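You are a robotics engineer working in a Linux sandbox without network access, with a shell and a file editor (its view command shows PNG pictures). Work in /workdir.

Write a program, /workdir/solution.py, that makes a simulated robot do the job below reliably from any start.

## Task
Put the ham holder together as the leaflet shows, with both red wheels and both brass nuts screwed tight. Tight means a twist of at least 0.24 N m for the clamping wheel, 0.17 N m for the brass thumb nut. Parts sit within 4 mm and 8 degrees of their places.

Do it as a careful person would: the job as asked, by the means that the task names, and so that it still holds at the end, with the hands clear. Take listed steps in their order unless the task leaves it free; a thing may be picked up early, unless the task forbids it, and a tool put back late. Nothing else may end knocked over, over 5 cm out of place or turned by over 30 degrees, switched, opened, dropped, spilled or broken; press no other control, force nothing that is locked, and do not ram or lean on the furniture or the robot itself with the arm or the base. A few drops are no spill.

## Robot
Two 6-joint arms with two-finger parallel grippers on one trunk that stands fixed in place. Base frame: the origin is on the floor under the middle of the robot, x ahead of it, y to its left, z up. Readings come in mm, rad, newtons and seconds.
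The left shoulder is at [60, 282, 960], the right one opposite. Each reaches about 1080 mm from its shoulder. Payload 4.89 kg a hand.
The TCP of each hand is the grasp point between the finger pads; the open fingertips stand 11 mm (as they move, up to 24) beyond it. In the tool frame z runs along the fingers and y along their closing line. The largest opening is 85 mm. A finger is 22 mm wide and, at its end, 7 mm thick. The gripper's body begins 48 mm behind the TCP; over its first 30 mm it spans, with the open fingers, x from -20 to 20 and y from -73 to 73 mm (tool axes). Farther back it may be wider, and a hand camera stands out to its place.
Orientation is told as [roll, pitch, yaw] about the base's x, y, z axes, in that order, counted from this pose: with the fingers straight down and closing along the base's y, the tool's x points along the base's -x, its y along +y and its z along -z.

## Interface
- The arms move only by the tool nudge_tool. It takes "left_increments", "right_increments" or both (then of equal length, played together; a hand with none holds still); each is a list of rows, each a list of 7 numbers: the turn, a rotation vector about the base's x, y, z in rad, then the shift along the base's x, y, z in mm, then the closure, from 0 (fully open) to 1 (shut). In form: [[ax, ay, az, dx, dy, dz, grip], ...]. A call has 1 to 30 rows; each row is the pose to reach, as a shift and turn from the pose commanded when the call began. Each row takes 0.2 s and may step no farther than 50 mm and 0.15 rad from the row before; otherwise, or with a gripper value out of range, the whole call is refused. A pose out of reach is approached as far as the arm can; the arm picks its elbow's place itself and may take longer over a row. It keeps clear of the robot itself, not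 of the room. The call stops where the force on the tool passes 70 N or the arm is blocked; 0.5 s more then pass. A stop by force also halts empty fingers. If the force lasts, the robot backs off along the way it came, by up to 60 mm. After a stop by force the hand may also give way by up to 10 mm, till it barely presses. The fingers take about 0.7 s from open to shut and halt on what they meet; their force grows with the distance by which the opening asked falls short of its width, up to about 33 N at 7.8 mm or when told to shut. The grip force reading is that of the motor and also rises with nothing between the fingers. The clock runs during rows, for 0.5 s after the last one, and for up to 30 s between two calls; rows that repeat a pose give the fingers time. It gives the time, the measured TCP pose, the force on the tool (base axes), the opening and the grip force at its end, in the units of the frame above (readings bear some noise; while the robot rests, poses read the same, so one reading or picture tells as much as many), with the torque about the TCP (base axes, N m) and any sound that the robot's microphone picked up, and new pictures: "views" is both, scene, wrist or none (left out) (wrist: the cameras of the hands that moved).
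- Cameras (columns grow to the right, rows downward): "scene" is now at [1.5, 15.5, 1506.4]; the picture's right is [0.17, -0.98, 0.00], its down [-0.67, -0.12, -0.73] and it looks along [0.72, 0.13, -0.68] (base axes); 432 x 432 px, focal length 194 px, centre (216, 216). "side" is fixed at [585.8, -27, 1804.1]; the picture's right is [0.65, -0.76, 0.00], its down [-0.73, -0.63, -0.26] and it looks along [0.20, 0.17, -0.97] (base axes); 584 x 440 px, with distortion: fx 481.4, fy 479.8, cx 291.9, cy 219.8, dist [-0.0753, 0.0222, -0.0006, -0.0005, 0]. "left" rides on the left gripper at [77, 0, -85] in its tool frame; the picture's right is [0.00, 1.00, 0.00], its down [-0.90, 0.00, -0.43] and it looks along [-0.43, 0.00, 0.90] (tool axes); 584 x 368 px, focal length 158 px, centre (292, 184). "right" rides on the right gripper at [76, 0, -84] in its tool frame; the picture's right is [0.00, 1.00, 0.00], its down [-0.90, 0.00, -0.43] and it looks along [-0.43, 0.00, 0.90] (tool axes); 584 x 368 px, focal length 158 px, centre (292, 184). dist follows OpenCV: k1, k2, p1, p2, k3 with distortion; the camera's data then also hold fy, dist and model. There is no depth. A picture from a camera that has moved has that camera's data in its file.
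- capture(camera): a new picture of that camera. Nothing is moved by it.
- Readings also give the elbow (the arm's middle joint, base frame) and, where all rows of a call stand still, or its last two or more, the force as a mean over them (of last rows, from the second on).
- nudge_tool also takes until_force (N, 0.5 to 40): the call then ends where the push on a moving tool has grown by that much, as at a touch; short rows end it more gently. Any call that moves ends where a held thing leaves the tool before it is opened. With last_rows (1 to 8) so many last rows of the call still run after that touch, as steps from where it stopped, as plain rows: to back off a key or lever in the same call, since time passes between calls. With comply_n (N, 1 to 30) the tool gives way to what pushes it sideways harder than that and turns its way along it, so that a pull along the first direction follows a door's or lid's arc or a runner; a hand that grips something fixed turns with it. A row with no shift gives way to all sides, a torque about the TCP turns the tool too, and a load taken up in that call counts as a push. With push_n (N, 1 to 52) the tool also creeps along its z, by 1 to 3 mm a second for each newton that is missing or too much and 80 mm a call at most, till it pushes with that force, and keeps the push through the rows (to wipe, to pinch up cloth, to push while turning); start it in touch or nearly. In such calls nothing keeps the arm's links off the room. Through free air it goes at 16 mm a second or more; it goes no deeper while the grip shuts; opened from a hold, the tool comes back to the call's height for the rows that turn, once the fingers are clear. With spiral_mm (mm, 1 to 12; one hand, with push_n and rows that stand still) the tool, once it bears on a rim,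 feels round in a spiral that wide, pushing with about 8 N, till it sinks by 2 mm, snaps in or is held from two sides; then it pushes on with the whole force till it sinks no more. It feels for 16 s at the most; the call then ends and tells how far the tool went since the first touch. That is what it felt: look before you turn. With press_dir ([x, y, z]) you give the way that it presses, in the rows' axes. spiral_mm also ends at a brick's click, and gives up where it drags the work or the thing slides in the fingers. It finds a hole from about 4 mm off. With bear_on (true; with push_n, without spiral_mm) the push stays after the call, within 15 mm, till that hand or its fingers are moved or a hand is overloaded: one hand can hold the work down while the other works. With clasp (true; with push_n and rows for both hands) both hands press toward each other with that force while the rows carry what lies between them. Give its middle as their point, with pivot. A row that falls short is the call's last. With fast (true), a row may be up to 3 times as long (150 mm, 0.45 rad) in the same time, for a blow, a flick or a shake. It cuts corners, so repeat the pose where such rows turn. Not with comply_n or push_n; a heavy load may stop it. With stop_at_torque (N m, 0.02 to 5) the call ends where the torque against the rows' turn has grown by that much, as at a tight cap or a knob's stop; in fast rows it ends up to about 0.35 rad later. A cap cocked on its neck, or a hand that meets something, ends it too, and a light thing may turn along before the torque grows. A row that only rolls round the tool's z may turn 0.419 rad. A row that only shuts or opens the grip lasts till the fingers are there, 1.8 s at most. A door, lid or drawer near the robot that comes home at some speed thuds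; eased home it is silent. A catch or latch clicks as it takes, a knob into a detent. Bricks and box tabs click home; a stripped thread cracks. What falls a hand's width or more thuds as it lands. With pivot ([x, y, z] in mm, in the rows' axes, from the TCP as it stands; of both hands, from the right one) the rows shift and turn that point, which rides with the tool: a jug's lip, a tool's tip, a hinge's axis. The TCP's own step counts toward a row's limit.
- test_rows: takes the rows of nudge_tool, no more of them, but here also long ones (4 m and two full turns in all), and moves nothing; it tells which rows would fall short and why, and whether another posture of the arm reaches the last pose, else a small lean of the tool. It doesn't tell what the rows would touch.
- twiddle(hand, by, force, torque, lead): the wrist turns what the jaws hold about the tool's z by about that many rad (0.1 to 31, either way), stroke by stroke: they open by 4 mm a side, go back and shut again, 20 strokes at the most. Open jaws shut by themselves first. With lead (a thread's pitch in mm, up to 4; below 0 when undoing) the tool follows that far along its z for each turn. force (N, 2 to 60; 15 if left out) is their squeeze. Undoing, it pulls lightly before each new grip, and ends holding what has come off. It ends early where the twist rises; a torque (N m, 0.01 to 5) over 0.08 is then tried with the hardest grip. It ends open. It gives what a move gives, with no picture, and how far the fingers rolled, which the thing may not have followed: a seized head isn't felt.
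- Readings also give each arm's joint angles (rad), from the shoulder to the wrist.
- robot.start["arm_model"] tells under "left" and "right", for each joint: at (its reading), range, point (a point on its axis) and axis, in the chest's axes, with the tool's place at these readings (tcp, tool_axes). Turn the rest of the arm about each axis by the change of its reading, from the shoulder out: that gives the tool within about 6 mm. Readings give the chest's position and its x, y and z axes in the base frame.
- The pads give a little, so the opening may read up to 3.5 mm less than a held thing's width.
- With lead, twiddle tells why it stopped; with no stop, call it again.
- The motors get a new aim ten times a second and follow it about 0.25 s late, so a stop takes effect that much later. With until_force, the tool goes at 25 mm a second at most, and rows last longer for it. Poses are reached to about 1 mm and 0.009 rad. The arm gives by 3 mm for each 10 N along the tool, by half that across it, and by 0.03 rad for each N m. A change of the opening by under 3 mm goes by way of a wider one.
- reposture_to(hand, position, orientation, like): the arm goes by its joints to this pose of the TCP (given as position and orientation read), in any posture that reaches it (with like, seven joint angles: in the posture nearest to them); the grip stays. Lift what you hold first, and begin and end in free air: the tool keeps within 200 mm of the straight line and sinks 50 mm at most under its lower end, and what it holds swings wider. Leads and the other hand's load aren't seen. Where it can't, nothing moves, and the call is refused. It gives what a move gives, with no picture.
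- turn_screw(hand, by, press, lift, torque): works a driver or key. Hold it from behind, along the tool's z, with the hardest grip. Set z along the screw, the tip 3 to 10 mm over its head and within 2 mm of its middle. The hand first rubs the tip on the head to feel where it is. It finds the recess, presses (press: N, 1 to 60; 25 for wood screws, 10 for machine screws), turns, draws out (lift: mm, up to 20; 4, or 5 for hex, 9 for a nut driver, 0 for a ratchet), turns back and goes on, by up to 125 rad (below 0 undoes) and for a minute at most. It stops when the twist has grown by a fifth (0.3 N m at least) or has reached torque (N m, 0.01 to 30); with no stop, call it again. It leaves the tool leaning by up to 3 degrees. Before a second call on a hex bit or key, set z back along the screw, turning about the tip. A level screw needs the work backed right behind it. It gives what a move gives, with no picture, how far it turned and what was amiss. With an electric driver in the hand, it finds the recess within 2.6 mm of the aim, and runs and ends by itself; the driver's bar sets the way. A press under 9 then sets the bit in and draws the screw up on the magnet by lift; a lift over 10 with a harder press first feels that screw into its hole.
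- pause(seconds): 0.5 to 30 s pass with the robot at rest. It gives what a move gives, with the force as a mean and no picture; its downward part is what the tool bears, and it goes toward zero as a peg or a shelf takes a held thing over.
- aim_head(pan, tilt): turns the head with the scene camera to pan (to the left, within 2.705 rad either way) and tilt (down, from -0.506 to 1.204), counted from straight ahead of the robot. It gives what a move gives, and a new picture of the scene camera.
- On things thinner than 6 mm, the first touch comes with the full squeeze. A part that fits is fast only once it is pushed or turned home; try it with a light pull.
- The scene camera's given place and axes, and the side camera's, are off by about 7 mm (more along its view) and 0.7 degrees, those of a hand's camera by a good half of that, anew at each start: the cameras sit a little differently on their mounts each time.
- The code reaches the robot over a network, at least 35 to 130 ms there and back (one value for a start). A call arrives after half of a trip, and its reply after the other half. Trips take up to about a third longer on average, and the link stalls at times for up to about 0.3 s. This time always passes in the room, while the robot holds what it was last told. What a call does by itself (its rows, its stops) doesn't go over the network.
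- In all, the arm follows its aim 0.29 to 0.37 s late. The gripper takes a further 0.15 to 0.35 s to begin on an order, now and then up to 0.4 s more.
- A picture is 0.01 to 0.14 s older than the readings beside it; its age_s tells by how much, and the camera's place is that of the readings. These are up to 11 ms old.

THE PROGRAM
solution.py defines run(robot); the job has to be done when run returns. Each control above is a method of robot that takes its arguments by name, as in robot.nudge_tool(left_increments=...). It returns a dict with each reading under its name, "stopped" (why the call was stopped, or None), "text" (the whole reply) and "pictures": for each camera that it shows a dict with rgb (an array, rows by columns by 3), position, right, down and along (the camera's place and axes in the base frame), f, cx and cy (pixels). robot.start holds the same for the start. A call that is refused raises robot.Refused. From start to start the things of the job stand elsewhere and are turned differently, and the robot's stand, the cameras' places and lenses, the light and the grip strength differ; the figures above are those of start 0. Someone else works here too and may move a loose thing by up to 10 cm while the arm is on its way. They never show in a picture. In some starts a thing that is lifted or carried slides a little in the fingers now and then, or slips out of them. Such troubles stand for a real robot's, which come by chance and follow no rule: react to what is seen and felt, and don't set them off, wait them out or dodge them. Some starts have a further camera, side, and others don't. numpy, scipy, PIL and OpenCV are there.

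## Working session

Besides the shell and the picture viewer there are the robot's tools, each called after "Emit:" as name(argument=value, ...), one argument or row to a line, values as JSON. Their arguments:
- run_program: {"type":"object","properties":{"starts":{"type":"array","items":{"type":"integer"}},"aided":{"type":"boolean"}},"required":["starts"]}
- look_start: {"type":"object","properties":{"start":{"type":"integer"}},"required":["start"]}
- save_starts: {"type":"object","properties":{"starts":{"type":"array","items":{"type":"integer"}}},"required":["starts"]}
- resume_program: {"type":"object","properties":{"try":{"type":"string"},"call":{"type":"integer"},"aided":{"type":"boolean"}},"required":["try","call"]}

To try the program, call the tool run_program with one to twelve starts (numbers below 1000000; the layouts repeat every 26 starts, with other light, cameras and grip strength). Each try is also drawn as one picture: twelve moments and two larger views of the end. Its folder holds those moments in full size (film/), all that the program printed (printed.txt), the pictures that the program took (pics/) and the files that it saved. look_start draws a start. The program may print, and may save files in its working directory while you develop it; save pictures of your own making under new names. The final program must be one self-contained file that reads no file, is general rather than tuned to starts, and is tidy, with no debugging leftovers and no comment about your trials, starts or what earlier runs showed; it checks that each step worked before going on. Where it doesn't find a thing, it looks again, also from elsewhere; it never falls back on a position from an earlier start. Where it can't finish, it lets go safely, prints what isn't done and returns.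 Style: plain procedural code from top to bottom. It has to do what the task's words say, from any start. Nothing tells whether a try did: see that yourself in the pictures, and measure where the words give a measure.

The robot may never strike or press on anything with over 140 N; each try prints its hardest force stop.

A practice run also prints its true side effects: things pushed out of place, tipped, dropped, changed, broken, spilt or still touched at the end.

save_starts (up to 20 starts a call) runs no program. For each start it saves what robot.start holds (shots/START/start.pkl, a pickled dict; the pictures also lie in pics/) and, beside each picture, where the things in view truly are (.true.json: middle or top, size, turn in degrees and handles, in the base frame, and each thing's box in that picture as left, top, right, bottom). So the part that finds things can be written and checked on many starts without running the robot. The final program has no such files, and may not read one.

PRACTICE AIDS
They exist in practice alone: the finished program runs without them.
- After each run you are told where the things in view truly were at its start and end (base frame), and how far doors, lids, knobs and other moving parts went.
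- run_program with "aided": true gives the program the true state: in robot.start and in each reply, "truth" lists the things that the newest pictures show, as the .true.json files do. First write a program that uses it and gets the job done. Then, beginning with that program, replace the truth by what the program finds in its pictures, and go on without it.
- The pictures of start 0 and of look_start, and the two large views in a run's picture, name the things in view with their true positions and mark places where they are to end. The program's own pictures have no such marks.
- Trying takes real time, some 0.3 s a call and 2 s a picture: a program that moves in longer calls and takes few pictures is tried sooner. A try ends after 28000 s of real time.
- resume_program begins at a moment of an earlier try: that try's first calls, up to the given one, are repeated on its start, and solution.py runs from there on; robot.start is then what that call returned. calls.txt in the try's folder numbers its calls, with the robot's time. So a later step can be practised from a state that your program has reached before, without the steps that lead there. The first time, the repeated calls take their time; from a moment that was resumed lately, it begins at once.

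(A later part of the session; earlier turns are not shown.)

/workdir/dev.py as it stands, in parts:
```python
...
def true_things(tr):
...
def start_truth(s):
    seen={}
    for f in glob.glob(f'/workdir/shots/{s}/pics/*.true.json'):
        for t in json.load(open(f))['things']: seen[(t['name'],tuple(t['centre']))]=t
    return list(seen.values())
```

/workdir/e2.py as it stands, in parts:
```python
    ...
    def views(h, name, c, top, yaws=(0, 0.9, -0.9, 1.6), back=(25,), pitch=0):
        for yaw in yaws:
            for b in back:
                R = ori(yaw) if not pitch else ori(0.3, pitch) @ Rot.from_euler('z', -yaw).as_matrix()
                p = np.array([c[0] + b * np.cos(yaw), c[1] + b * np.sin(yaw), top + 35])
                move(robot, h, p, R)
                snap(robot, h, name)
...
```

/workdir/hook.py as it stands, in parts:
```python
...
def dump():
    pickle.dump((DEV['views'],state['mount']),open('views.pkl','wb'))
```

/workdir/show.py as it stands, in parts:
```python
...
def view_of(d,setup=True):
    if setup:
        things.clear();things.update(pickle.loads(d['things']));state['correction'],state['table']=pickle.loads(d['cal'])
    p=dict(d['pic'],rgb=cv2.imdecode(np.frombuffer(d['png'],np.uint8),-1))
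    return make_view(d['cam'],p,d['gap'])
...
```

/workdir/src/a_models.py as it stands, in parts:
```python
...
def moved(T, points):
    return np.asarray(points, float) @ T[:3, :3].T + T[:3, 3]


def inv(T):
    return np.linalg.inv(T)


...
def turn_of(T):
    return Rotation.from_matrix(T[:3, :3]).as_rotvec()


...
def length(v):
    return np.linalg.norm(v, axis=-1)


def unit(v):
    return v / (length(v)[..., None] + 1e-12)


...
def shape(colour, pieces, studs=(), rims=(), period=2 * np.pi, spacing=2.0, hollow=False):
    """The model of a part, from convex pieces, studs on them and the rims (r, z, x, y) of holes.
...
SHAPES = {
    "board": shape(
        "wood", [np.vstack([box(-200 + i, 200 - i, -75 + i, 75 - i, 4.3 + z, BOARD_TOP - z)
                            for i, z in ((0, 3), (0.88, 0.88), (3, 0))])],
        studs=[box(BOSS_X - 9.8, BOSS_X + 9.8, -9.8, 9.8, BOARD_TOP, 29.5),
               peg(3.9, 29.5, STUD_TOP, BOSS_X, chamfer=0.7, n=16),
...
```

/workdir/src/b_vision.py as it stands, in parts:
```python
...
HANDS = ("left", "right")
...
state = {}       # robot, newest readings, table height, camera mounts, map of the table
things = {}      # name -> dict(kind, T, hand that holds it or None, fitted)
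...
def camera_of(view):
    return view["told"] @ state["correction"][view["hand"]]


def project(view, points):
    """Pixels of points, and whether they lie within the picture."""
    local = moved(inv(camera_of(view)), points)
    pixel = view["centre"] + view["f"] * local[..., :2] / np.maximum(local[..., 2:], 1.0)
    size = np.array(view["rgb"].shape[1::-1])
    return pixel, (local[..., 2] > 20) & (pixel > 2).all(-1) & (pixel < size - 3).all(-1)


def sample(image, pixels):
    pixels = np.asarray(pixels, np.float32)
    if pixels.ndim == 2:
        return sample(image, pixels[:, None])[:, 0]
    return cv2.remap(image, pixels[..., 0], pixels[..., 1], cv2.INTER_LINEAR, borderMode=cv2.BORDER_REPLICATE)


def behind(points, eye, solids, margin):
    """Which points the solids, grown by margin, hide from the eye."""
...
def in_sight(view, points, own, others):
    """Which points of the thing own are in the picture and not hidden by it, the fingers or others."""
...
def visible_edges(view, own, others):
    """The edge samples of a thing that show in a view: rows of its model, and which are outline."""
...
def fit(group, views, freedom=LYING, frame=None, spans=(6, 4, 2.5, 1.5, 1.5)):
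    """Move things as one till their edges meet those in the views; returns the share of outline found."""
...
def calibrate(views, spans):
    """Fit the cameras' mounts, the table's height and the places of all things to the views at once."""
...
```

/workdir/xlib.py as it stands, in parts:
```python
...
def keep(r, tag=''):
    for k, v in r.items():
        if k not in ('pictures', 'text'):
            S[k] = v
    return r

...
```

Emit:
run_program(
  starts=[2,7],
  aided=true,
)

```text
start 2: the program ran to its end; ended at 52 s after 44 calls; force stops 0; side effects: none; picture: runs/012_start2/film.png
truly, at the start (base frame, mm): ham holder board middle [895.0, 200.0, 824.0], turned -84.0 degrees; fat dish middle [952.0, 574.0, 748.0], turned -65.0 degrees; ham cradle middle [708.0, 526.0, 763.0], turned -111.0 degrees; wooden post middle [1012.0, -92.0, 795.0], turned -109.0 degrees; dowel middle [745.0, 303.0, 760.0], turned -85.0 degrees; cross arm middle [769.0, -158.0, 772.0], turned -94.0 degrees; hoof saddle middle [793.0, -51.0, 753.0], turned -100.0 degrees; clamp bar middle [734.0, 119.0, 750.0], turned 28.0 degrees; clamping wheel middle [665.0, 411.0, 750.0], turned -110.0 degrees; brass thumb nut middle [681.0, 253.0, 748.0], turned -108.0 degrees; clamping wheel middle [679.0, 333.0, 750.0], turned -104.0 degrees; brass thumb nut middle [737.0, 234.0, 748.0], turned -68.0 degrees; dowel holder middle [745.0, 303.0, 750.0], turned -85.0 degrees
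truly, at the end (base frame, mm): ham holder board middle [895.0, 200.0, 824.0], turned -84.0 degrees; fat dish middle [952.0, 574.0, 748.0], turned -65.0 degrees; ham cradle middle [708.0, 526.0, 763.0], turned -111.0 degrees; wooden post middle [1012.0, -92.0, 795.0], turned -109.0 degrees; dowel middle [745.0, 303.0, 760.0], turned -85.0 degrees; cross arm middle [769.0, -158.0, 772.0], turned -94.0 degrees; hoof saddle middle [793.0, -51.0, 753.0], turned -100.0 degrees; clamp bar middle [734.0, 119.0, 750.0], turned 28.0 degrees; clamping wheel middle [665.0, 411.0, 750.0], turned -110.0 degrees; brass thumb nut middle [681.0, 253.0, 748.0], turned -108.0 degrees; clamping wheel middle [679.0, 333.0, 750.0], turned -104.0 degrees; brass thumb nut middle [737.0, 234.0, 748.0], turned -68.0 degrees; dowel holder middle [745.0, 303.0, 750.0], turned -85.0 degrees
fast 2.4 [-2.7 -2.5 -0.6] [ 0.3  -0.04 -0.03]
   pause 3.5 [-2.5 -2.  -0.7] [ 0.09 -0.14  0.02]
   pause 4.6 [-2.5 -2.  -0.7] [ 0.09 -0.14  0.02]
   pause 5.7 [-2.5 -2.  -0.7] [ 0.09 -0.14  0.02]
fast 8.1 [0.1 1.3 0.2] [ 0.05 -0.06  0.25]
   pause 9.2 [0.1 1.2 0.3] [ 0.26 -0.17  0.23]
   pause 10.3 [0.1 1.3 0.2] [ 0.26 -0.17  0.23]
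   pause 11.4 [0.1 1.3 0.2] [ 0.26 -0.17  0.23]
fast 13.3 [ 0.1  3.4 -0.6] [-0.19 -0.12 -0.  ]
   pause 14.4 [ 0.8  3.4 -0.6] [-0.1   0.15  0.02]
   pause 15.5 [ 0.8  3.4 -0.6] [-0.1   0.15  0.02]
   pause 16.6 [ 0.8  3.4 -0.6] [-0.1   0.15  0.02]
fast 18.4 [-0.1  2.6 -0.2] [ 0.    0.17 -0.11]
   pause 19.5 [-0.3  2.5 -0.3] [ 0.11 -0.   -0.11]
   pause 20.6 [-0.3  2.5 -0.4] [ 0.11 -0.   -0.11]
   pause 21.7 [-0.3  2.5 -0.4] [ 0.11 -0.   -0.11]
small (0, 0, -3) 22.7 [0.  1.3 0.8] [ 0.11 -0.   -0.11]
small (0, 0, -3) 23.6 [-0.2  1.1  0.6] [ 0.11 -0.   -0.11]
small (0, 0, -3) 24.6 [0.  1.1 0.4] [ 0.11 -0.   -0.11]
small (0, 0, -3) 25.5 [-0.1  1.   0.6] [ 0.11 -0.   -0.11]
small (0.5, 0, 0) 26.5 [-0.3  0.4  0.7] [ 0.11 -0.   -0.11]
small (0.5, 0, 0) 27.4 [-0.8  0.4  0.7] [ 0.11 -0.   -0.11]
small (0.5, 0, 0) 28.4 [-0.6  0.3  0.5] [ 0.11 -0.   -0.11]
small (0.5, 0, 0) 29.3 [0.1 0.3 0.4] [ 0.11 -0.   -0.11]
small (0.5, 0, 0) 30.2 [-0.5  0.3  0.4] [ 0.11 -0.   -0.11]
small (0.5, 0, 0) 31.2 [-1.   0.3  0.4] [ 0.11 -0.   -0.11]
small (0, 0.5, 0) 32.2 [ 0.1 -0.1  0.6] [ 0.11 -0.   -0.11]
small (0, 0.5, 0) 33.1 [-1.   0.2  0.5] [ 0.11 -0.   -0.11]
small (0, 0.5, 0) 34.1 [-1.  -0.3  0.6] [ 0.11 -0.   -0.11]
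small (0, 0.5, 0) 35.0 [-1.   0.4  0.4] [ 0.11 -0.   -0.11]
small (0, 0.5, 0) 36.0 [-1.  -0.1  0.5] [ 0.11 -0.   -0.11]
small (0, 0.5, 0) 36.9 [-0.2  0.4  0.5] [ 0.11 -0.   -0.11]
small (0, -0.5, 0) 37.9 [-0.2  0.9  0.4] [ 0.11 -0.   -0.11]
small (0, -0.5, 0) 38.8 [-0.3  0.5  0.5] [ 0.11 -0.   -0.11]
small (0, -0.5, 0) 39.8 [-0.3  1.   0.4] [ 0.11 -0.   -0.11]
small (0, -0.5, 0) 40.7 [-0.3  1.5  0.4] [ 0.11 -0.   -0.11]
down30 42.3 [-0.8 -0.5  1.1] [ 0.11 -0.   -0.11]
   pause 43.4 [-0.7 -0.2  1. ] [ 0.11 -0.   -0.11]
down30 44.9 [0.5 0.6 1.3] [ 0.11 -0.   -0.11]
   pause 46.0 [0.6 0.7 1.4] [ 0.11 -0.   -0.11]
extra2 47.8 [-1.6  1.3  0.9] [ 0.11 -0.   -0.11]
   pause 48.9 [-1.5  1.2  0.9] [ 0.11 -0.   -0.11]
extra4 51.0 [ 0.4  1.5 -0.1] [ 0.11 -0.   -0.11]
   pause 52.2 [ 0.4  1.5 -0.1] [ 0.11 -0.   -0.11]

start 7: the program ran to its end; ended at 53 s after 44 calls; force stops 0; side effects: none; picture: runs/012_start7/film.png
truly, at the start (base frame, mm): ham holder board middle [912.0, 175.0, 824.0], turned -89.0 degrees; fat dish middle [915.0, 480.0, 748.0], turned -103.0 degrees; ham cradle middle [728.0, 495.0, 763.0], turned -102.0 degrees; wooden post middle [963.0, -152.0, 795.0], turned -63.0 degrees; dowel middle [661.0, 257.0, 760.0], turned -108.0 degrees; cross arm middle [769.0, -131.0, 772.0], turned -87.0 degrees; hoof saddle middle [712.0, -10.0, 753.0], turned -77.0 degrees; clamp bar middle [695.0, 132.0, 750.0], turned 33.0 degrees; clamping wheel middle [656.0, 342.0, 750.0], turned -108.0 degrees; brass thumb nut middle [775.0, 307.0, 748.0], turned -80.0 degrees; clamping wheel middle [718.0, 395.0, 750.0], turned -101.0 degrees; brass thumb nut middle [789.0, 238.0, 748.0], turned -70.0 degrees; dowel holder middle [661.0, 257.0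, 750.0], turned -108.0 degrees
truly, at the end (base frame, mm): ham holder board middle [912.0, 175.0, 824.0], turned -89.0 degrees; fat dish middle [915.0, 480.0, 748.0], turned -103.0 degrees; ham cradle middle [728.0, 495.0, 763.0], turned -102.0 degrees; wooden post middle [963.0, -152.0, 795.0], turned -63.0 degrees; dowel middle [661.0, 257.0, 760.0], turned -108.0 degrees; cross arm middle [769.0, -131.0, 772.0], turned -87.0 degrees; hoof saddle middle [712.0, -10.0, 753.0], turned -77.0 degrees; clamp bar middle [695.0, 132.0, 750.0], turned 33.0 degrees; clamping wheel middle [656.0, 342.0, 750.0], turned -108.0 degrees; brass thumb nut middle [775.0, 307.0, 748.0], turned -80.0 degrees; clamping wheel middle [718.0, 395.0, 750.0], turned -101.0 degrees; brass thumb nut middle [789.0, 238.0, 748.0], turned -70.0 degrees; dowel holder middle [661.0, 257.0, 750.0], turned -108.0 degrees
fast 2.4 [ 0.   2.3 -0.8] [ 0.22 -0.03  0.13]
   pause 3.5 [ 0.3  2.1 -1.1] [ 0.09 -0.14  0.25]
   pause 4.6 [ 0.3  2.1 -1. ] [ 0.09 -0.14  0.25]
   pause 5.7 [ 0.3  2.1 -1.1] [ 0.09 -0.14  0.25]
fast 8.1 [ 2.4  0.9 -0.8] [-0.11  0.23  0.07]
   pause 9.2 [ 2.4  0.9 -0.6] [ 0.   -0.    0.06]
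   pause 10.3 [ 2.4  0.9 -0.7] [ 0.   -0.    0.06]
   pause 11.4 [ 2.4  0.9 -0.7] [ 0.   -0.    0.06]
fast 13.4 [ 0.5  2.1 -0.4] [-0.03 -0.25 -0.19]
   pause 14.5 [ 0.6  2.3 -0.5] [-0.03 -0.07 -0.2 ]
   pause 15.6 [ 0.6  2.3 -0.5] [-0.03 -0.07 -0.2 ]
   pause 16.7 [ 0.6  2.3 -0.5] [-0.03 -0.07 -0.2 ]
fast 18.5 [1.9 2.8 0.8] [-0.11  0.17  0.11]
   pause 19.6 [1.9 2.9 0.5] [-0.    0.06  0.11]
   pause 20.7 [1.9 2.9 0.5] [-0.    0.06  0.11]
   pause 21.8 [1.9 2.9 0.5] [-0.    0.06  0.11]
small (0, 0, -3) 22.8 [1.2 1.5 0.5] [-0.    0.06  0.11]
small (0, 0, -3) 23.9 [0.9 1.7 1.7] [-0.    0.06  0.11]
small (0, 0, -3) 24.8 [1.2 0.7 2.4] [-0.    0.06  0.11]
small (0, 0, -3) 25.8 [0.2 0.1 2.3] [-0.    0.06  0.11]
small (0.5, 0, 0) 26.9 [0.9 0.5 1.2] [-0.    0.06  0.11]
small (0.5, 0, 0) 27.9 [0.3 0.5 0.1] [-0.    0.06  0.11]
small (0.5, 0, 0) 28.9 [-0.2  0.4  0. ] [-0.    0.06  0.11]
small (0.5, 0, 0) 29.9 [-0.7  0.5  0.1] [-0.    0.06  0.11]
small (0.5, 0, 0) 30.9 [ 0.1 -0.3  0.4] [-0.    0.06  0.11]
small (0.5, 0, 0) 31.8 [0.4 0.  0.1] [-0.    0.06  0.11]
small (0, 0.5, 0) 32.8 [ 0.3  0.2 -0.6] [-0.    0.06  0.11]
small (0, 0.5, 0) 33.8 [-0.7 -0.8 -0.3] [-0.    0.06  0.11]
small (0, 0.5, 0) 34.8 [ 0.1 -0.2 -0.4] [-0.    0.06  0.11]
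small (0, 0.5, 0) 35.8 [ 0.1 -0.8 -0.4] [-0.    0.06  0.11]
small (0, 0.5, 0) 36.8 [-0.2 -0.3 -1.4] [-0.    0.06  0.11]
small (0, 0.5, 0) 37.8 [-0.2 -0.8 -1.4] [-0.    0.06  0.11]
small (0, -0.5, 0) 38.8 [ 0.8  0.  -0.5] [-0.    0.06  0.11]
small (0, -0.5, 0) 39.8 [ 0.8  0.5 -0.5] [-0.    0.06  0.11]
small (0, -0.5, 0) 40.8 [ 1.2  0.  -0.2] [-0.    0.06  0.11]
small (0, -0.5, 0) 41.8 [ 1.2  0.5 -0.2] [-0.    0.06  0.11]
down30 43.4 [-1.  -0.2  0.3] [-0.    0.06  0.11]
   pause 44.5 [-1.  -0.2  0.4] [-0.    0.06  0.11]
down30 46.0 [ 0.2 -0.8  0.1] [-0.    0.06  0.11]
   pause 47.1 [ 0.3 -0.8  0.2] [-0.    0.06  0.11]
extra2 49.0 [1.9 2.2 1.6] [-0.    0.06  0.11]
   pause 50.0 [2.  2.1 1.4] [-0.    0.06  0.11]
extra4 52.3 [ 2.1 -0.8  2. ] [-0.    0.06  0.11]
   pause 53.4 [ 2.1 -0.7  2.1] [-0.    0.06  0.11]
```

```bash
cd /workdir; cat runs/012_start2/printed.txt; head -17 runs/012_start7/printed.txt
```

```text
fast 2.4 [-2.7 -2.5 -0.6] [ 0.3  -0.04 -0.03]
   pause 3.5 [-2.5 -2.  -0.7] [ 0.09 -0.14  0.02]
   pause 4.6 [-2.5 -2.  -0.7] [ 0.09 -0.14  0.02]
   pause 5.7 [-2.5 -2.  -0.7] [ 0.09 -0.14  0.02]
fast 8.1 [0.1 1.3 0.2] [ 0.05 -0.06  0.25]
   pause 9.2 [0.1 1.2 0.3] [ 0.26 -0.17  0.23]
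   pause 10.3 [0.1 1.3 0.2] [ 0.26 -0.17  0.23]
   pause 11.4 [0.1 1.3 0.2] [ 0.26 -0.17  0.23]
fast 13.3 [ 0.1  3.4 -0.6] [-0.19 -0.12 -0.  ]
   pause 14.4 [ 0.8  3.4 -0.6] [-0.1   0.15  0.02]
   pause 15.5 [ 0.8  3.4 -0.6] [-0.1   0.15  0.02]
   pause 16.6 [ 0.8  3.4 -0.6] [-0.1   0.15  0.02]
fast 18.4 [-0.1  2.6 -0.2] [ 0.    0.17 -0.11]
   pause 19.5 [-0.3  2.5 -0.3] [ 0.11 -0.   -0.11]
   pause 20.6 [-0.3  2.5 -0.4] [ 0.11 -0.   -0.11]
   pause 21.7 [-0.3  2.5 -0.4] [ 0.11 -0.   -0.11]
small (0, 0, -3) 22.7 [0.  1.3 0.8] [ 0.11 -0.   -0.11]
small (0, 0, -3) 23.6 [-0.2  1.1  0.6] [ 0.11 -0.   -0.11]
small (0, 0, -3) 24.6 [0.  1.1 0.4] [ 0.11 -0.   -0.11]
small (0, 0, -3) 25.5 [-0.1  1.   0.6] [ 0.11 -0.   -0.11]
small (0.5, 0, 0) 26.5 [-0.3  0.4  0.7] [ 0.11 -0.   -0.11]
small (0.5, 0, 0) 27.4 [-0.8  0.4  0.7] [ 0.11 -0.   -0.11]
small (0.5, 0, 0) 28.4 [-0.6  0.3  0.5] [ 0.11 -0.   -0.11]
small (0.5, 0, 0) 29.3 [0.1 0.3 0.4] [ 0.11 -0.   -0.11]
small (0.5, 0, 0) 30.2 [-0.5  0.3  0.4] [ 0.11 -0.   -0.11]
small (0.5, 0, 0) 31.2 [-1.   0.3  0.4] [ 0.11 -0.   -0.11]
small (0, 0.5, 0) 32.2 [ 0.1 -0.1  0.6] [ 0.11 -0.   -0.11]
small (0, 0.5, 0) 33.1 [-1.   0.2  0.5] [ 0.11 -0.   -0.11]
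small (0, 0.5, 0) 34.1 [-1.  -0.3  0.6] [ 0.11 -0.   -0.11]
small (0, 0.5, 0) 35.0 [-1.   0.4  0.4] [ 0.11 -0.   -0.11]
small (0, 0.5, 0) 36.0 [-1.  -0.1  0.5] [ 0.11 -0.   -0.11]
small (0, 0.5, 0) 36.9 [-0.2  0.4  0.5] [ 0.11 -0.   -0.11]
small (0, -0.5, 0) 37.9 [-0.2  0.9  0.4] [ 0.11 -0.   -0.11]
small (0, -0.5, 0) 38.8 [-0.3  0.5  0.5] [ 0.11 -0.   -0.11]
small (0, -0.5, 0) 39.8 [-0.3  1.   0.4] [ 0.11 -0.   -0.11]
small (0, -0.5, 0) 40.7 [-0.3  1.5  0.4] [ 0.11 -0.   -0.11]
down30 42.3 [-0.8 -0.5  1.1] [ 0.11 -0.   -0.11]
   pause 43.4 [-0.7 -0.2  1. ] [ 0.11 -0.   -0.11]
down30 44.9 [0.5 0.6 1.3] [ 0.11 -0.   -0.11]
   pause 46.0 [0.6 0.7 1.4] [ 0.11 -0.   -0.11]
extra2 47.8 [-1.6  1.3  0.9] [ 0.11 -0.   -0.11]
   pause 48.9 [-1.5  1.2  0.9] [ 0.11 -0.   -0.11]
extra4 51.0 [ 0.4  1.5 -0.1] [ 0.11 -0.   -0.11]
   pause 52.2 [ 0.4  1.5 -0.1] [ 0.11 -0.   -0.11]
fast 2.4 [ 0.   2.3 -0.8] [ 0.22 -0.03  0.13]
   pause 3.5 [ 0.3  2.1 -1.1] [ 0.09 -0.14  0.25]
   pause 4.6 [ 0.3  2.1 -1. ] [ 0.09 -0.14  0.25]
   pause 5.7 [ 0.3  2.1 -1.1] [ 0.09 -0.14  0.25]
fast 8.1 [ 2.4  0.9 -0.8] [-0.11  0.23  0.07]
   pause 9.2 [ 2.4  0.9 -0.6] [ 0.   -0.    0.06]
   pause 10.3 [ 2.4  0.9 -0.7] [ 0.   -0.    0.06]
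   pause 11.4 [ 2.4  0.9 -0.7] [ 0.   -0.    0.06]
fast 13.4 [ 0.5  2.1 -0.4] [-0.03 -0.25 -0.19]
   pause 14.5 [ 0.6  2.3 -0.5] [-0.03 -0.07 -0.2 ]
   pause 15.6 [ 0.6  2.3 -0.5] [-0.03 -0.07 -0.2 ]
   pause 16.7 [ 0.6  2.3 -0.5] [-0.03 -0.07 -0.2 ]
fast 18.5 [1.9 2.8 0.8] [-0.11  0.17  0.11]
   pause 19.6 [1.9 2.9 0.5] [-0.    0.06  0.11]
   pause 20.7 [1.9 2.9 0.5] [-0.    0.06  0.11]
   pause 21.8 [1.9 2.9 0.5] [-0.    0.06  0.11]
small (0, 0, -3) 22.8 [1.2 1.5 0.5] [-0.    0.06  0.11]
```

```bash
cd /workdir; cat > t6.py <<'E'
exec(open('show.py').read().split("if __name__")[0])
out={}
for s in [int(a) for a in sys.argv[1:]]:
    D,m=pickle.load(open(f'runs/011_start{s}/views.pkl','rb'));state['mount']=m
    V=[view_of(d) for d in D];things.clear();things.update(true_things(start_truth(s)));T0={n:t['T'].copy() for n,t in things.items()}
    for t in things.values():t['fitted']=True
    t0=time.time();calibrate(V,(8,6,4,2.5,1.5,1.5));dt=time.time()-t0
    E=np.array([(t['T']-T0[n])[:2,3] for n,t in things.items()])
    R=[]
    for v in V:
        g=list(things.values());keep=[t['T'] for t in g]
        q=fit(g,[v],(30,30,30,1e-5,1e-5,1e-5),spans=(2,1.5));R.append([q,*(g[0]['T']-keep[0])[:3,3]])
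        for t,k in zip(g,keep):t['T']=k
    R=np.array(R)
    print(s,round(dt,1),[(state['correction'][h][:3,3].round(1).tolist(),np.degrees(turn_of(state['correction'][h])).round(2).tolist()) for h in HANDS],round(state['table'],2),'err',E.mean(0),E.std(0),'q',R[:,0].min().round(2),R[:,0].mean().round(2),'view rms',np.sqrt((R[:,1:]**2).mean(0)))
    pickle.dump((state,things),open(f'v/cal{s}.pkl','wb'))
E
(python t6.py 1 2 4 7 8 9 > v/o1.txt 2>&1 & python t6.py 11 12 15 20 21 23 > v/o2.txt 2>&1; wait); cat v/o1.txt v/o2.txt
```

```text
1 5.9 [([-4.7, -0.3, -4.4], [0.85, 0.24, -0.04]), ([0.5, 0.9, -1.5], [0.72, -0.51, 0.08])] 740.01 err [-0.21  0.24] [0.24 0.29] q 0.8 0.9 view rms [0.18 0.08 0.23]
2 6.1 [([-0.4, 4.9, -2.3], [0.12, -0.13, -0.29]), ([2.1, -2.0, -0.9], [0.42, -0.1, 0.32])] 739.7 err [-0.15  0.38] [0.29 0.4 ] q 0.81 0.89 view rms [0.13 0.15 0.21]
4 3.8 [([-0.6, 0.1, 1.7], [0.22, -0.06, -0.14]), ([0.3, -3.1, 4.7], [0.04, 0.19, -0.17])] 739.49 err [0.09 0.06] [0.36 0.37] q 0.72 0.87 view rms [0.23 0.13 0.23]
7 3.7 [([4.0, 1.9, -3.7], [-0.19, 0.02, -0.25]), ([0.3, -4.1, 0.1], [-0.39, 0.26, 0.1])] 739.83 err [ 0.32 -0.26] [0.25 0.26] q 0.86 0.93 view rms [0.08 0.13 0.25]
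8 5.4 [([-0.8, -1.4, 2.3], [-0.0, 0.03, 0.28]), ([-0.4, -0.8, -9.5], [-0.22, -0.04, 0.14])] 739.59 err [-0.09 -0.51] [0.4  0.32] q 0.8 0.89 view rms [0.15 0.15 0.26]
9 7.8 [([3.8, 2.7, 3.1], [0.22, 0.24, 0.11]), ([2.4, 1.2, -1.5], [0.11, -0.42, 0.16])] 739.74 err [-0.38  0.11] [0.29 0.36] q 0.77 0.89 view rms [0.16 0.16 0.21]
11 5.6 [([-3.4, -1.3, 4.2], [-0.02, -0.07, -0.11]), ([2.0, 0.3, -10.9], [0.53, 0.18, -0.12])] 740.16 err [-0.22  1.04] [0.41 0.45] q 0.77 0.88 view rms [0.21 0.15 0.36]
12 6.0 [([-1.6, -4.7, 3.6], [0.21, -0.35, -0.03]), ([0.8, -3.0, 2.5], [-0.26, 0.2, 0.01])] 739.29 err [0.21 0.69] [0.33 0.3 ] q 0.76 0.88 view rms [0.17 0.16 0.24]
15 4.2 [([-3.3, 2.0, -2.0], [0.24, 0.24, -0.11]), ([1.5, -0.6, -0.7], [0.26, 0.4, -0.26])] 740.2 err [-0.21 -0.3 ] [0.22 0.27] q 0.76 0.87 view rms [0.11 0.15 0.13]
20 3.8 [([1.6, 6.6, 2.2], [0.05, 0.12, -0.17]), ([0.3, -2.6, 5.5], [0.13, 0.12, 0.23])] 741.05 err [-0.12  0.04] [0.34 0.33] q 0.77 0.87 view rms [0.37 0.18 0.31]
21 6.3 [([-2.4, 0.7, -3.9], [0.23, -0.17, -0.13]), ([-0.1, -0.3, 5.7], [-0.0, -0.02, -0.17])] 738.92 err [0.   0.44] [0.31 0.29] q 0.84 0.92 view rms [0.13 0.16 0.25]
23 8.1 [([2.5, 2.7, -1.9], [0.07, -0.32, 0.01]), ([-0.1, -7.7, -1.9], [-0.18, -0.16, -0.01])] 739.51 err [-0.29 -0.05] [0.37 0.21] q 0.81 0.91 view rms [0.21 0.11 0.27]
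```

```bash
cd /workdir; cat > t7.py <<'E'
exec(open('show.py').read().split("if __name__")[0])
SS=[1,2,4,7,8,9,11,12,15,20,21,23]
rng=np.random.default_rng(0);S={}
for s in SS:
    D,m=pickle.load(open(f'runs/011_start{s}/views.pkl','rb'))
    st,th=pickle.load(open(f'v/cal{s}.pkl','rb'));state.update(st);things.clear();things.update(th)
    for d in D:
        v=view_of(d,False);eye=camera_of(v)[:3,3];rgb=v['rgb']
        blue=rgb[(rgb[...,2]>1.25*rgb[...,0])&(rgb[...,2]>40)];ref=np.median(blue,0)
        mask=np.zeros(rgb.shape[:2],np.uint8)
        for n,t in things.items():
            M=SHAPES[t['kind']];sk=M['skin'];P=moved(t['T'],sk[:,:3]);N=sk[:,3:]@t['T'][:3,:3].T
            cv2.fillConvexPoly(mask,cv2.convexHull(np.clip(project(v,moved(t['T'],M['corners']))[0],-2000,2000).astype(np.int32)),1) if project(v,moved(t['T'],M['corners']))[1].any() else 0
            ok=((unit(eye-P)*N).sum(1)>.25)&(N[:,2]>.3)
            if t['kind']=='dish': ok&=length(sk[:,:2])>20
            P=P[ok];P=P[in_sight(v,P,t,things.values())] if len(P) else P
            e,o=visible_edges(v,t,things.values())
            if len(P)<5 or o.sum()<3:continue
            px=project(v,P)[0];px=px[cKDTree(project(v,moved(t['T'],e[o,:3]))[0]).query(px)[0]>1.3]
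            if len(px):
                c=sample(rgb,px[rng.integers(len(px),size=40)]);S.setdefault(t['kind'],[]).append(np.c_[c,np.tile(ref,(40,1)),np.full(40,s)])
        P=np.c_[rng.uniform(640,1000,600),rng.uniform(-300,650,600),np.full(600,740)]
        px,ok=project(v,P);ok&=~behind(moved(inv(v['pose']),P),moved(inv(v['pose']),eye),v['fingers'],1)
        px=px[ok];px=px[cv2.dilate(mask,np.ones((5,5)))[px[:,1].astype(int),px[:,0].astype(int)]==0]
        c=sample(rgb,px);S.setdefault('table',[]).append(np.c_[c,np.tile(ref,(len(c),1)),np.full(len(c),s)])
S={k:np.vstack(x) for k,x in S.items()};pickle.dump(S,open('v/col.pkl','wb'))
cols=dict(table=(255,120,0),board=(0,200,255),post=(0,160,220),saddle=(0,220,220),dowel=(100,200,200),dish=(160,160,160),holder=(255,255,255),cradle=(255,0,255),bar=(200,0,150),wheel=(0,0,255),nut=(0,255,0),arm=(40,80,160))
im=np.zeros((1200,1600,3),np.uint8)
for k,x in S.items():
    for row,norm in enumerate((0,1)):
        L=np.log(x[:,:3]+8)-(np.log(x[:,3:6]+8)-np.log(np.array([72,100,135.])+8) if norm else 0)
        u=L[:,0]-L[:,2];w=L[:,1]-(L[:,0]+L[:,2])/2;l=L.mean(1)
        for a,b,c in zip(u,w,l):
            cv2.circle(im,(int(300+a*270),int(row*600+200-b*500)),1,cols[k],-1);cv2.circle(im,(int(1100+a*270),int(row*600+590-(c-2.8)*200)),1,cols[k],-1)
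        if norm:print(k.ljust(7),len(x),'u',np.percentile(u,[2,50,98]),'w',np.percentile(w,[2,50,98]),'l',np.percentile(l,[2,50,98]))
cv2.imwrite('v/a.png',im);print(np.percentile(S['table'][:,3:6],[0,50,100],axis=0))
E
python t7.py
```

```text
post    2560 u [0.16 0.4  0.52] w [0.05 0.08 0.12] l [4.67 4.97 5.22]
arm     3080 u [-0.01  0.37  0.56] w [-0.05 -0.02  0.  ] l [4.27 4.55 4.84]
table   16194 u [-0.63 -0.57 -0.49] w [-0.01  0.01  0.03] l [4.25 4.67 5.03]
board   4760 u [0.24 0.41 0.5 ] w [0.06 0.09 0.13] l [4.66 4.97 5.17]
dish    2960 u [-0.28 -0.08 -0.03] w [0.01 0.04 0.05] l [4.53 4.95 5.53]
cradle  2520 u [-0.37 -0.19 -0.13] w [-0.02  0.01  0.03] l [3.65 4.   4.3 ]
saddle  2800 u [0.06 0.36 0.51] w [0.03 0.08 0.15] l [4.8  5.07 5.35]
bar     2600 u [-0.33 -0.2  -0.12] w [-0.01  0.    0.02] l [3.84 4.14 4.76]
wheel   4400 u [0.28 0.84 1.35] w [-0.66 -0.43 -0.25] l [3.31 4.44 4.96]
nut     5160 u [-0.18  0.66  1.26] w [0.03 0.22 0.39] l [3.79 4.59 5.62]
holder  2480 u [-0.23 -0.13  0.03] w [0.01 0.02 0.04] l [4.74 5.27 5.46]
dowel   2280 u [0.19 0.37 0.51] w [0.01 0.05 0.09] l [4.55 4.84 5.02]
[[ 51.74  65.72  81.77]
 [ 77.47  95.37 119.27]
 [128.97 150.48 185.28]]
```

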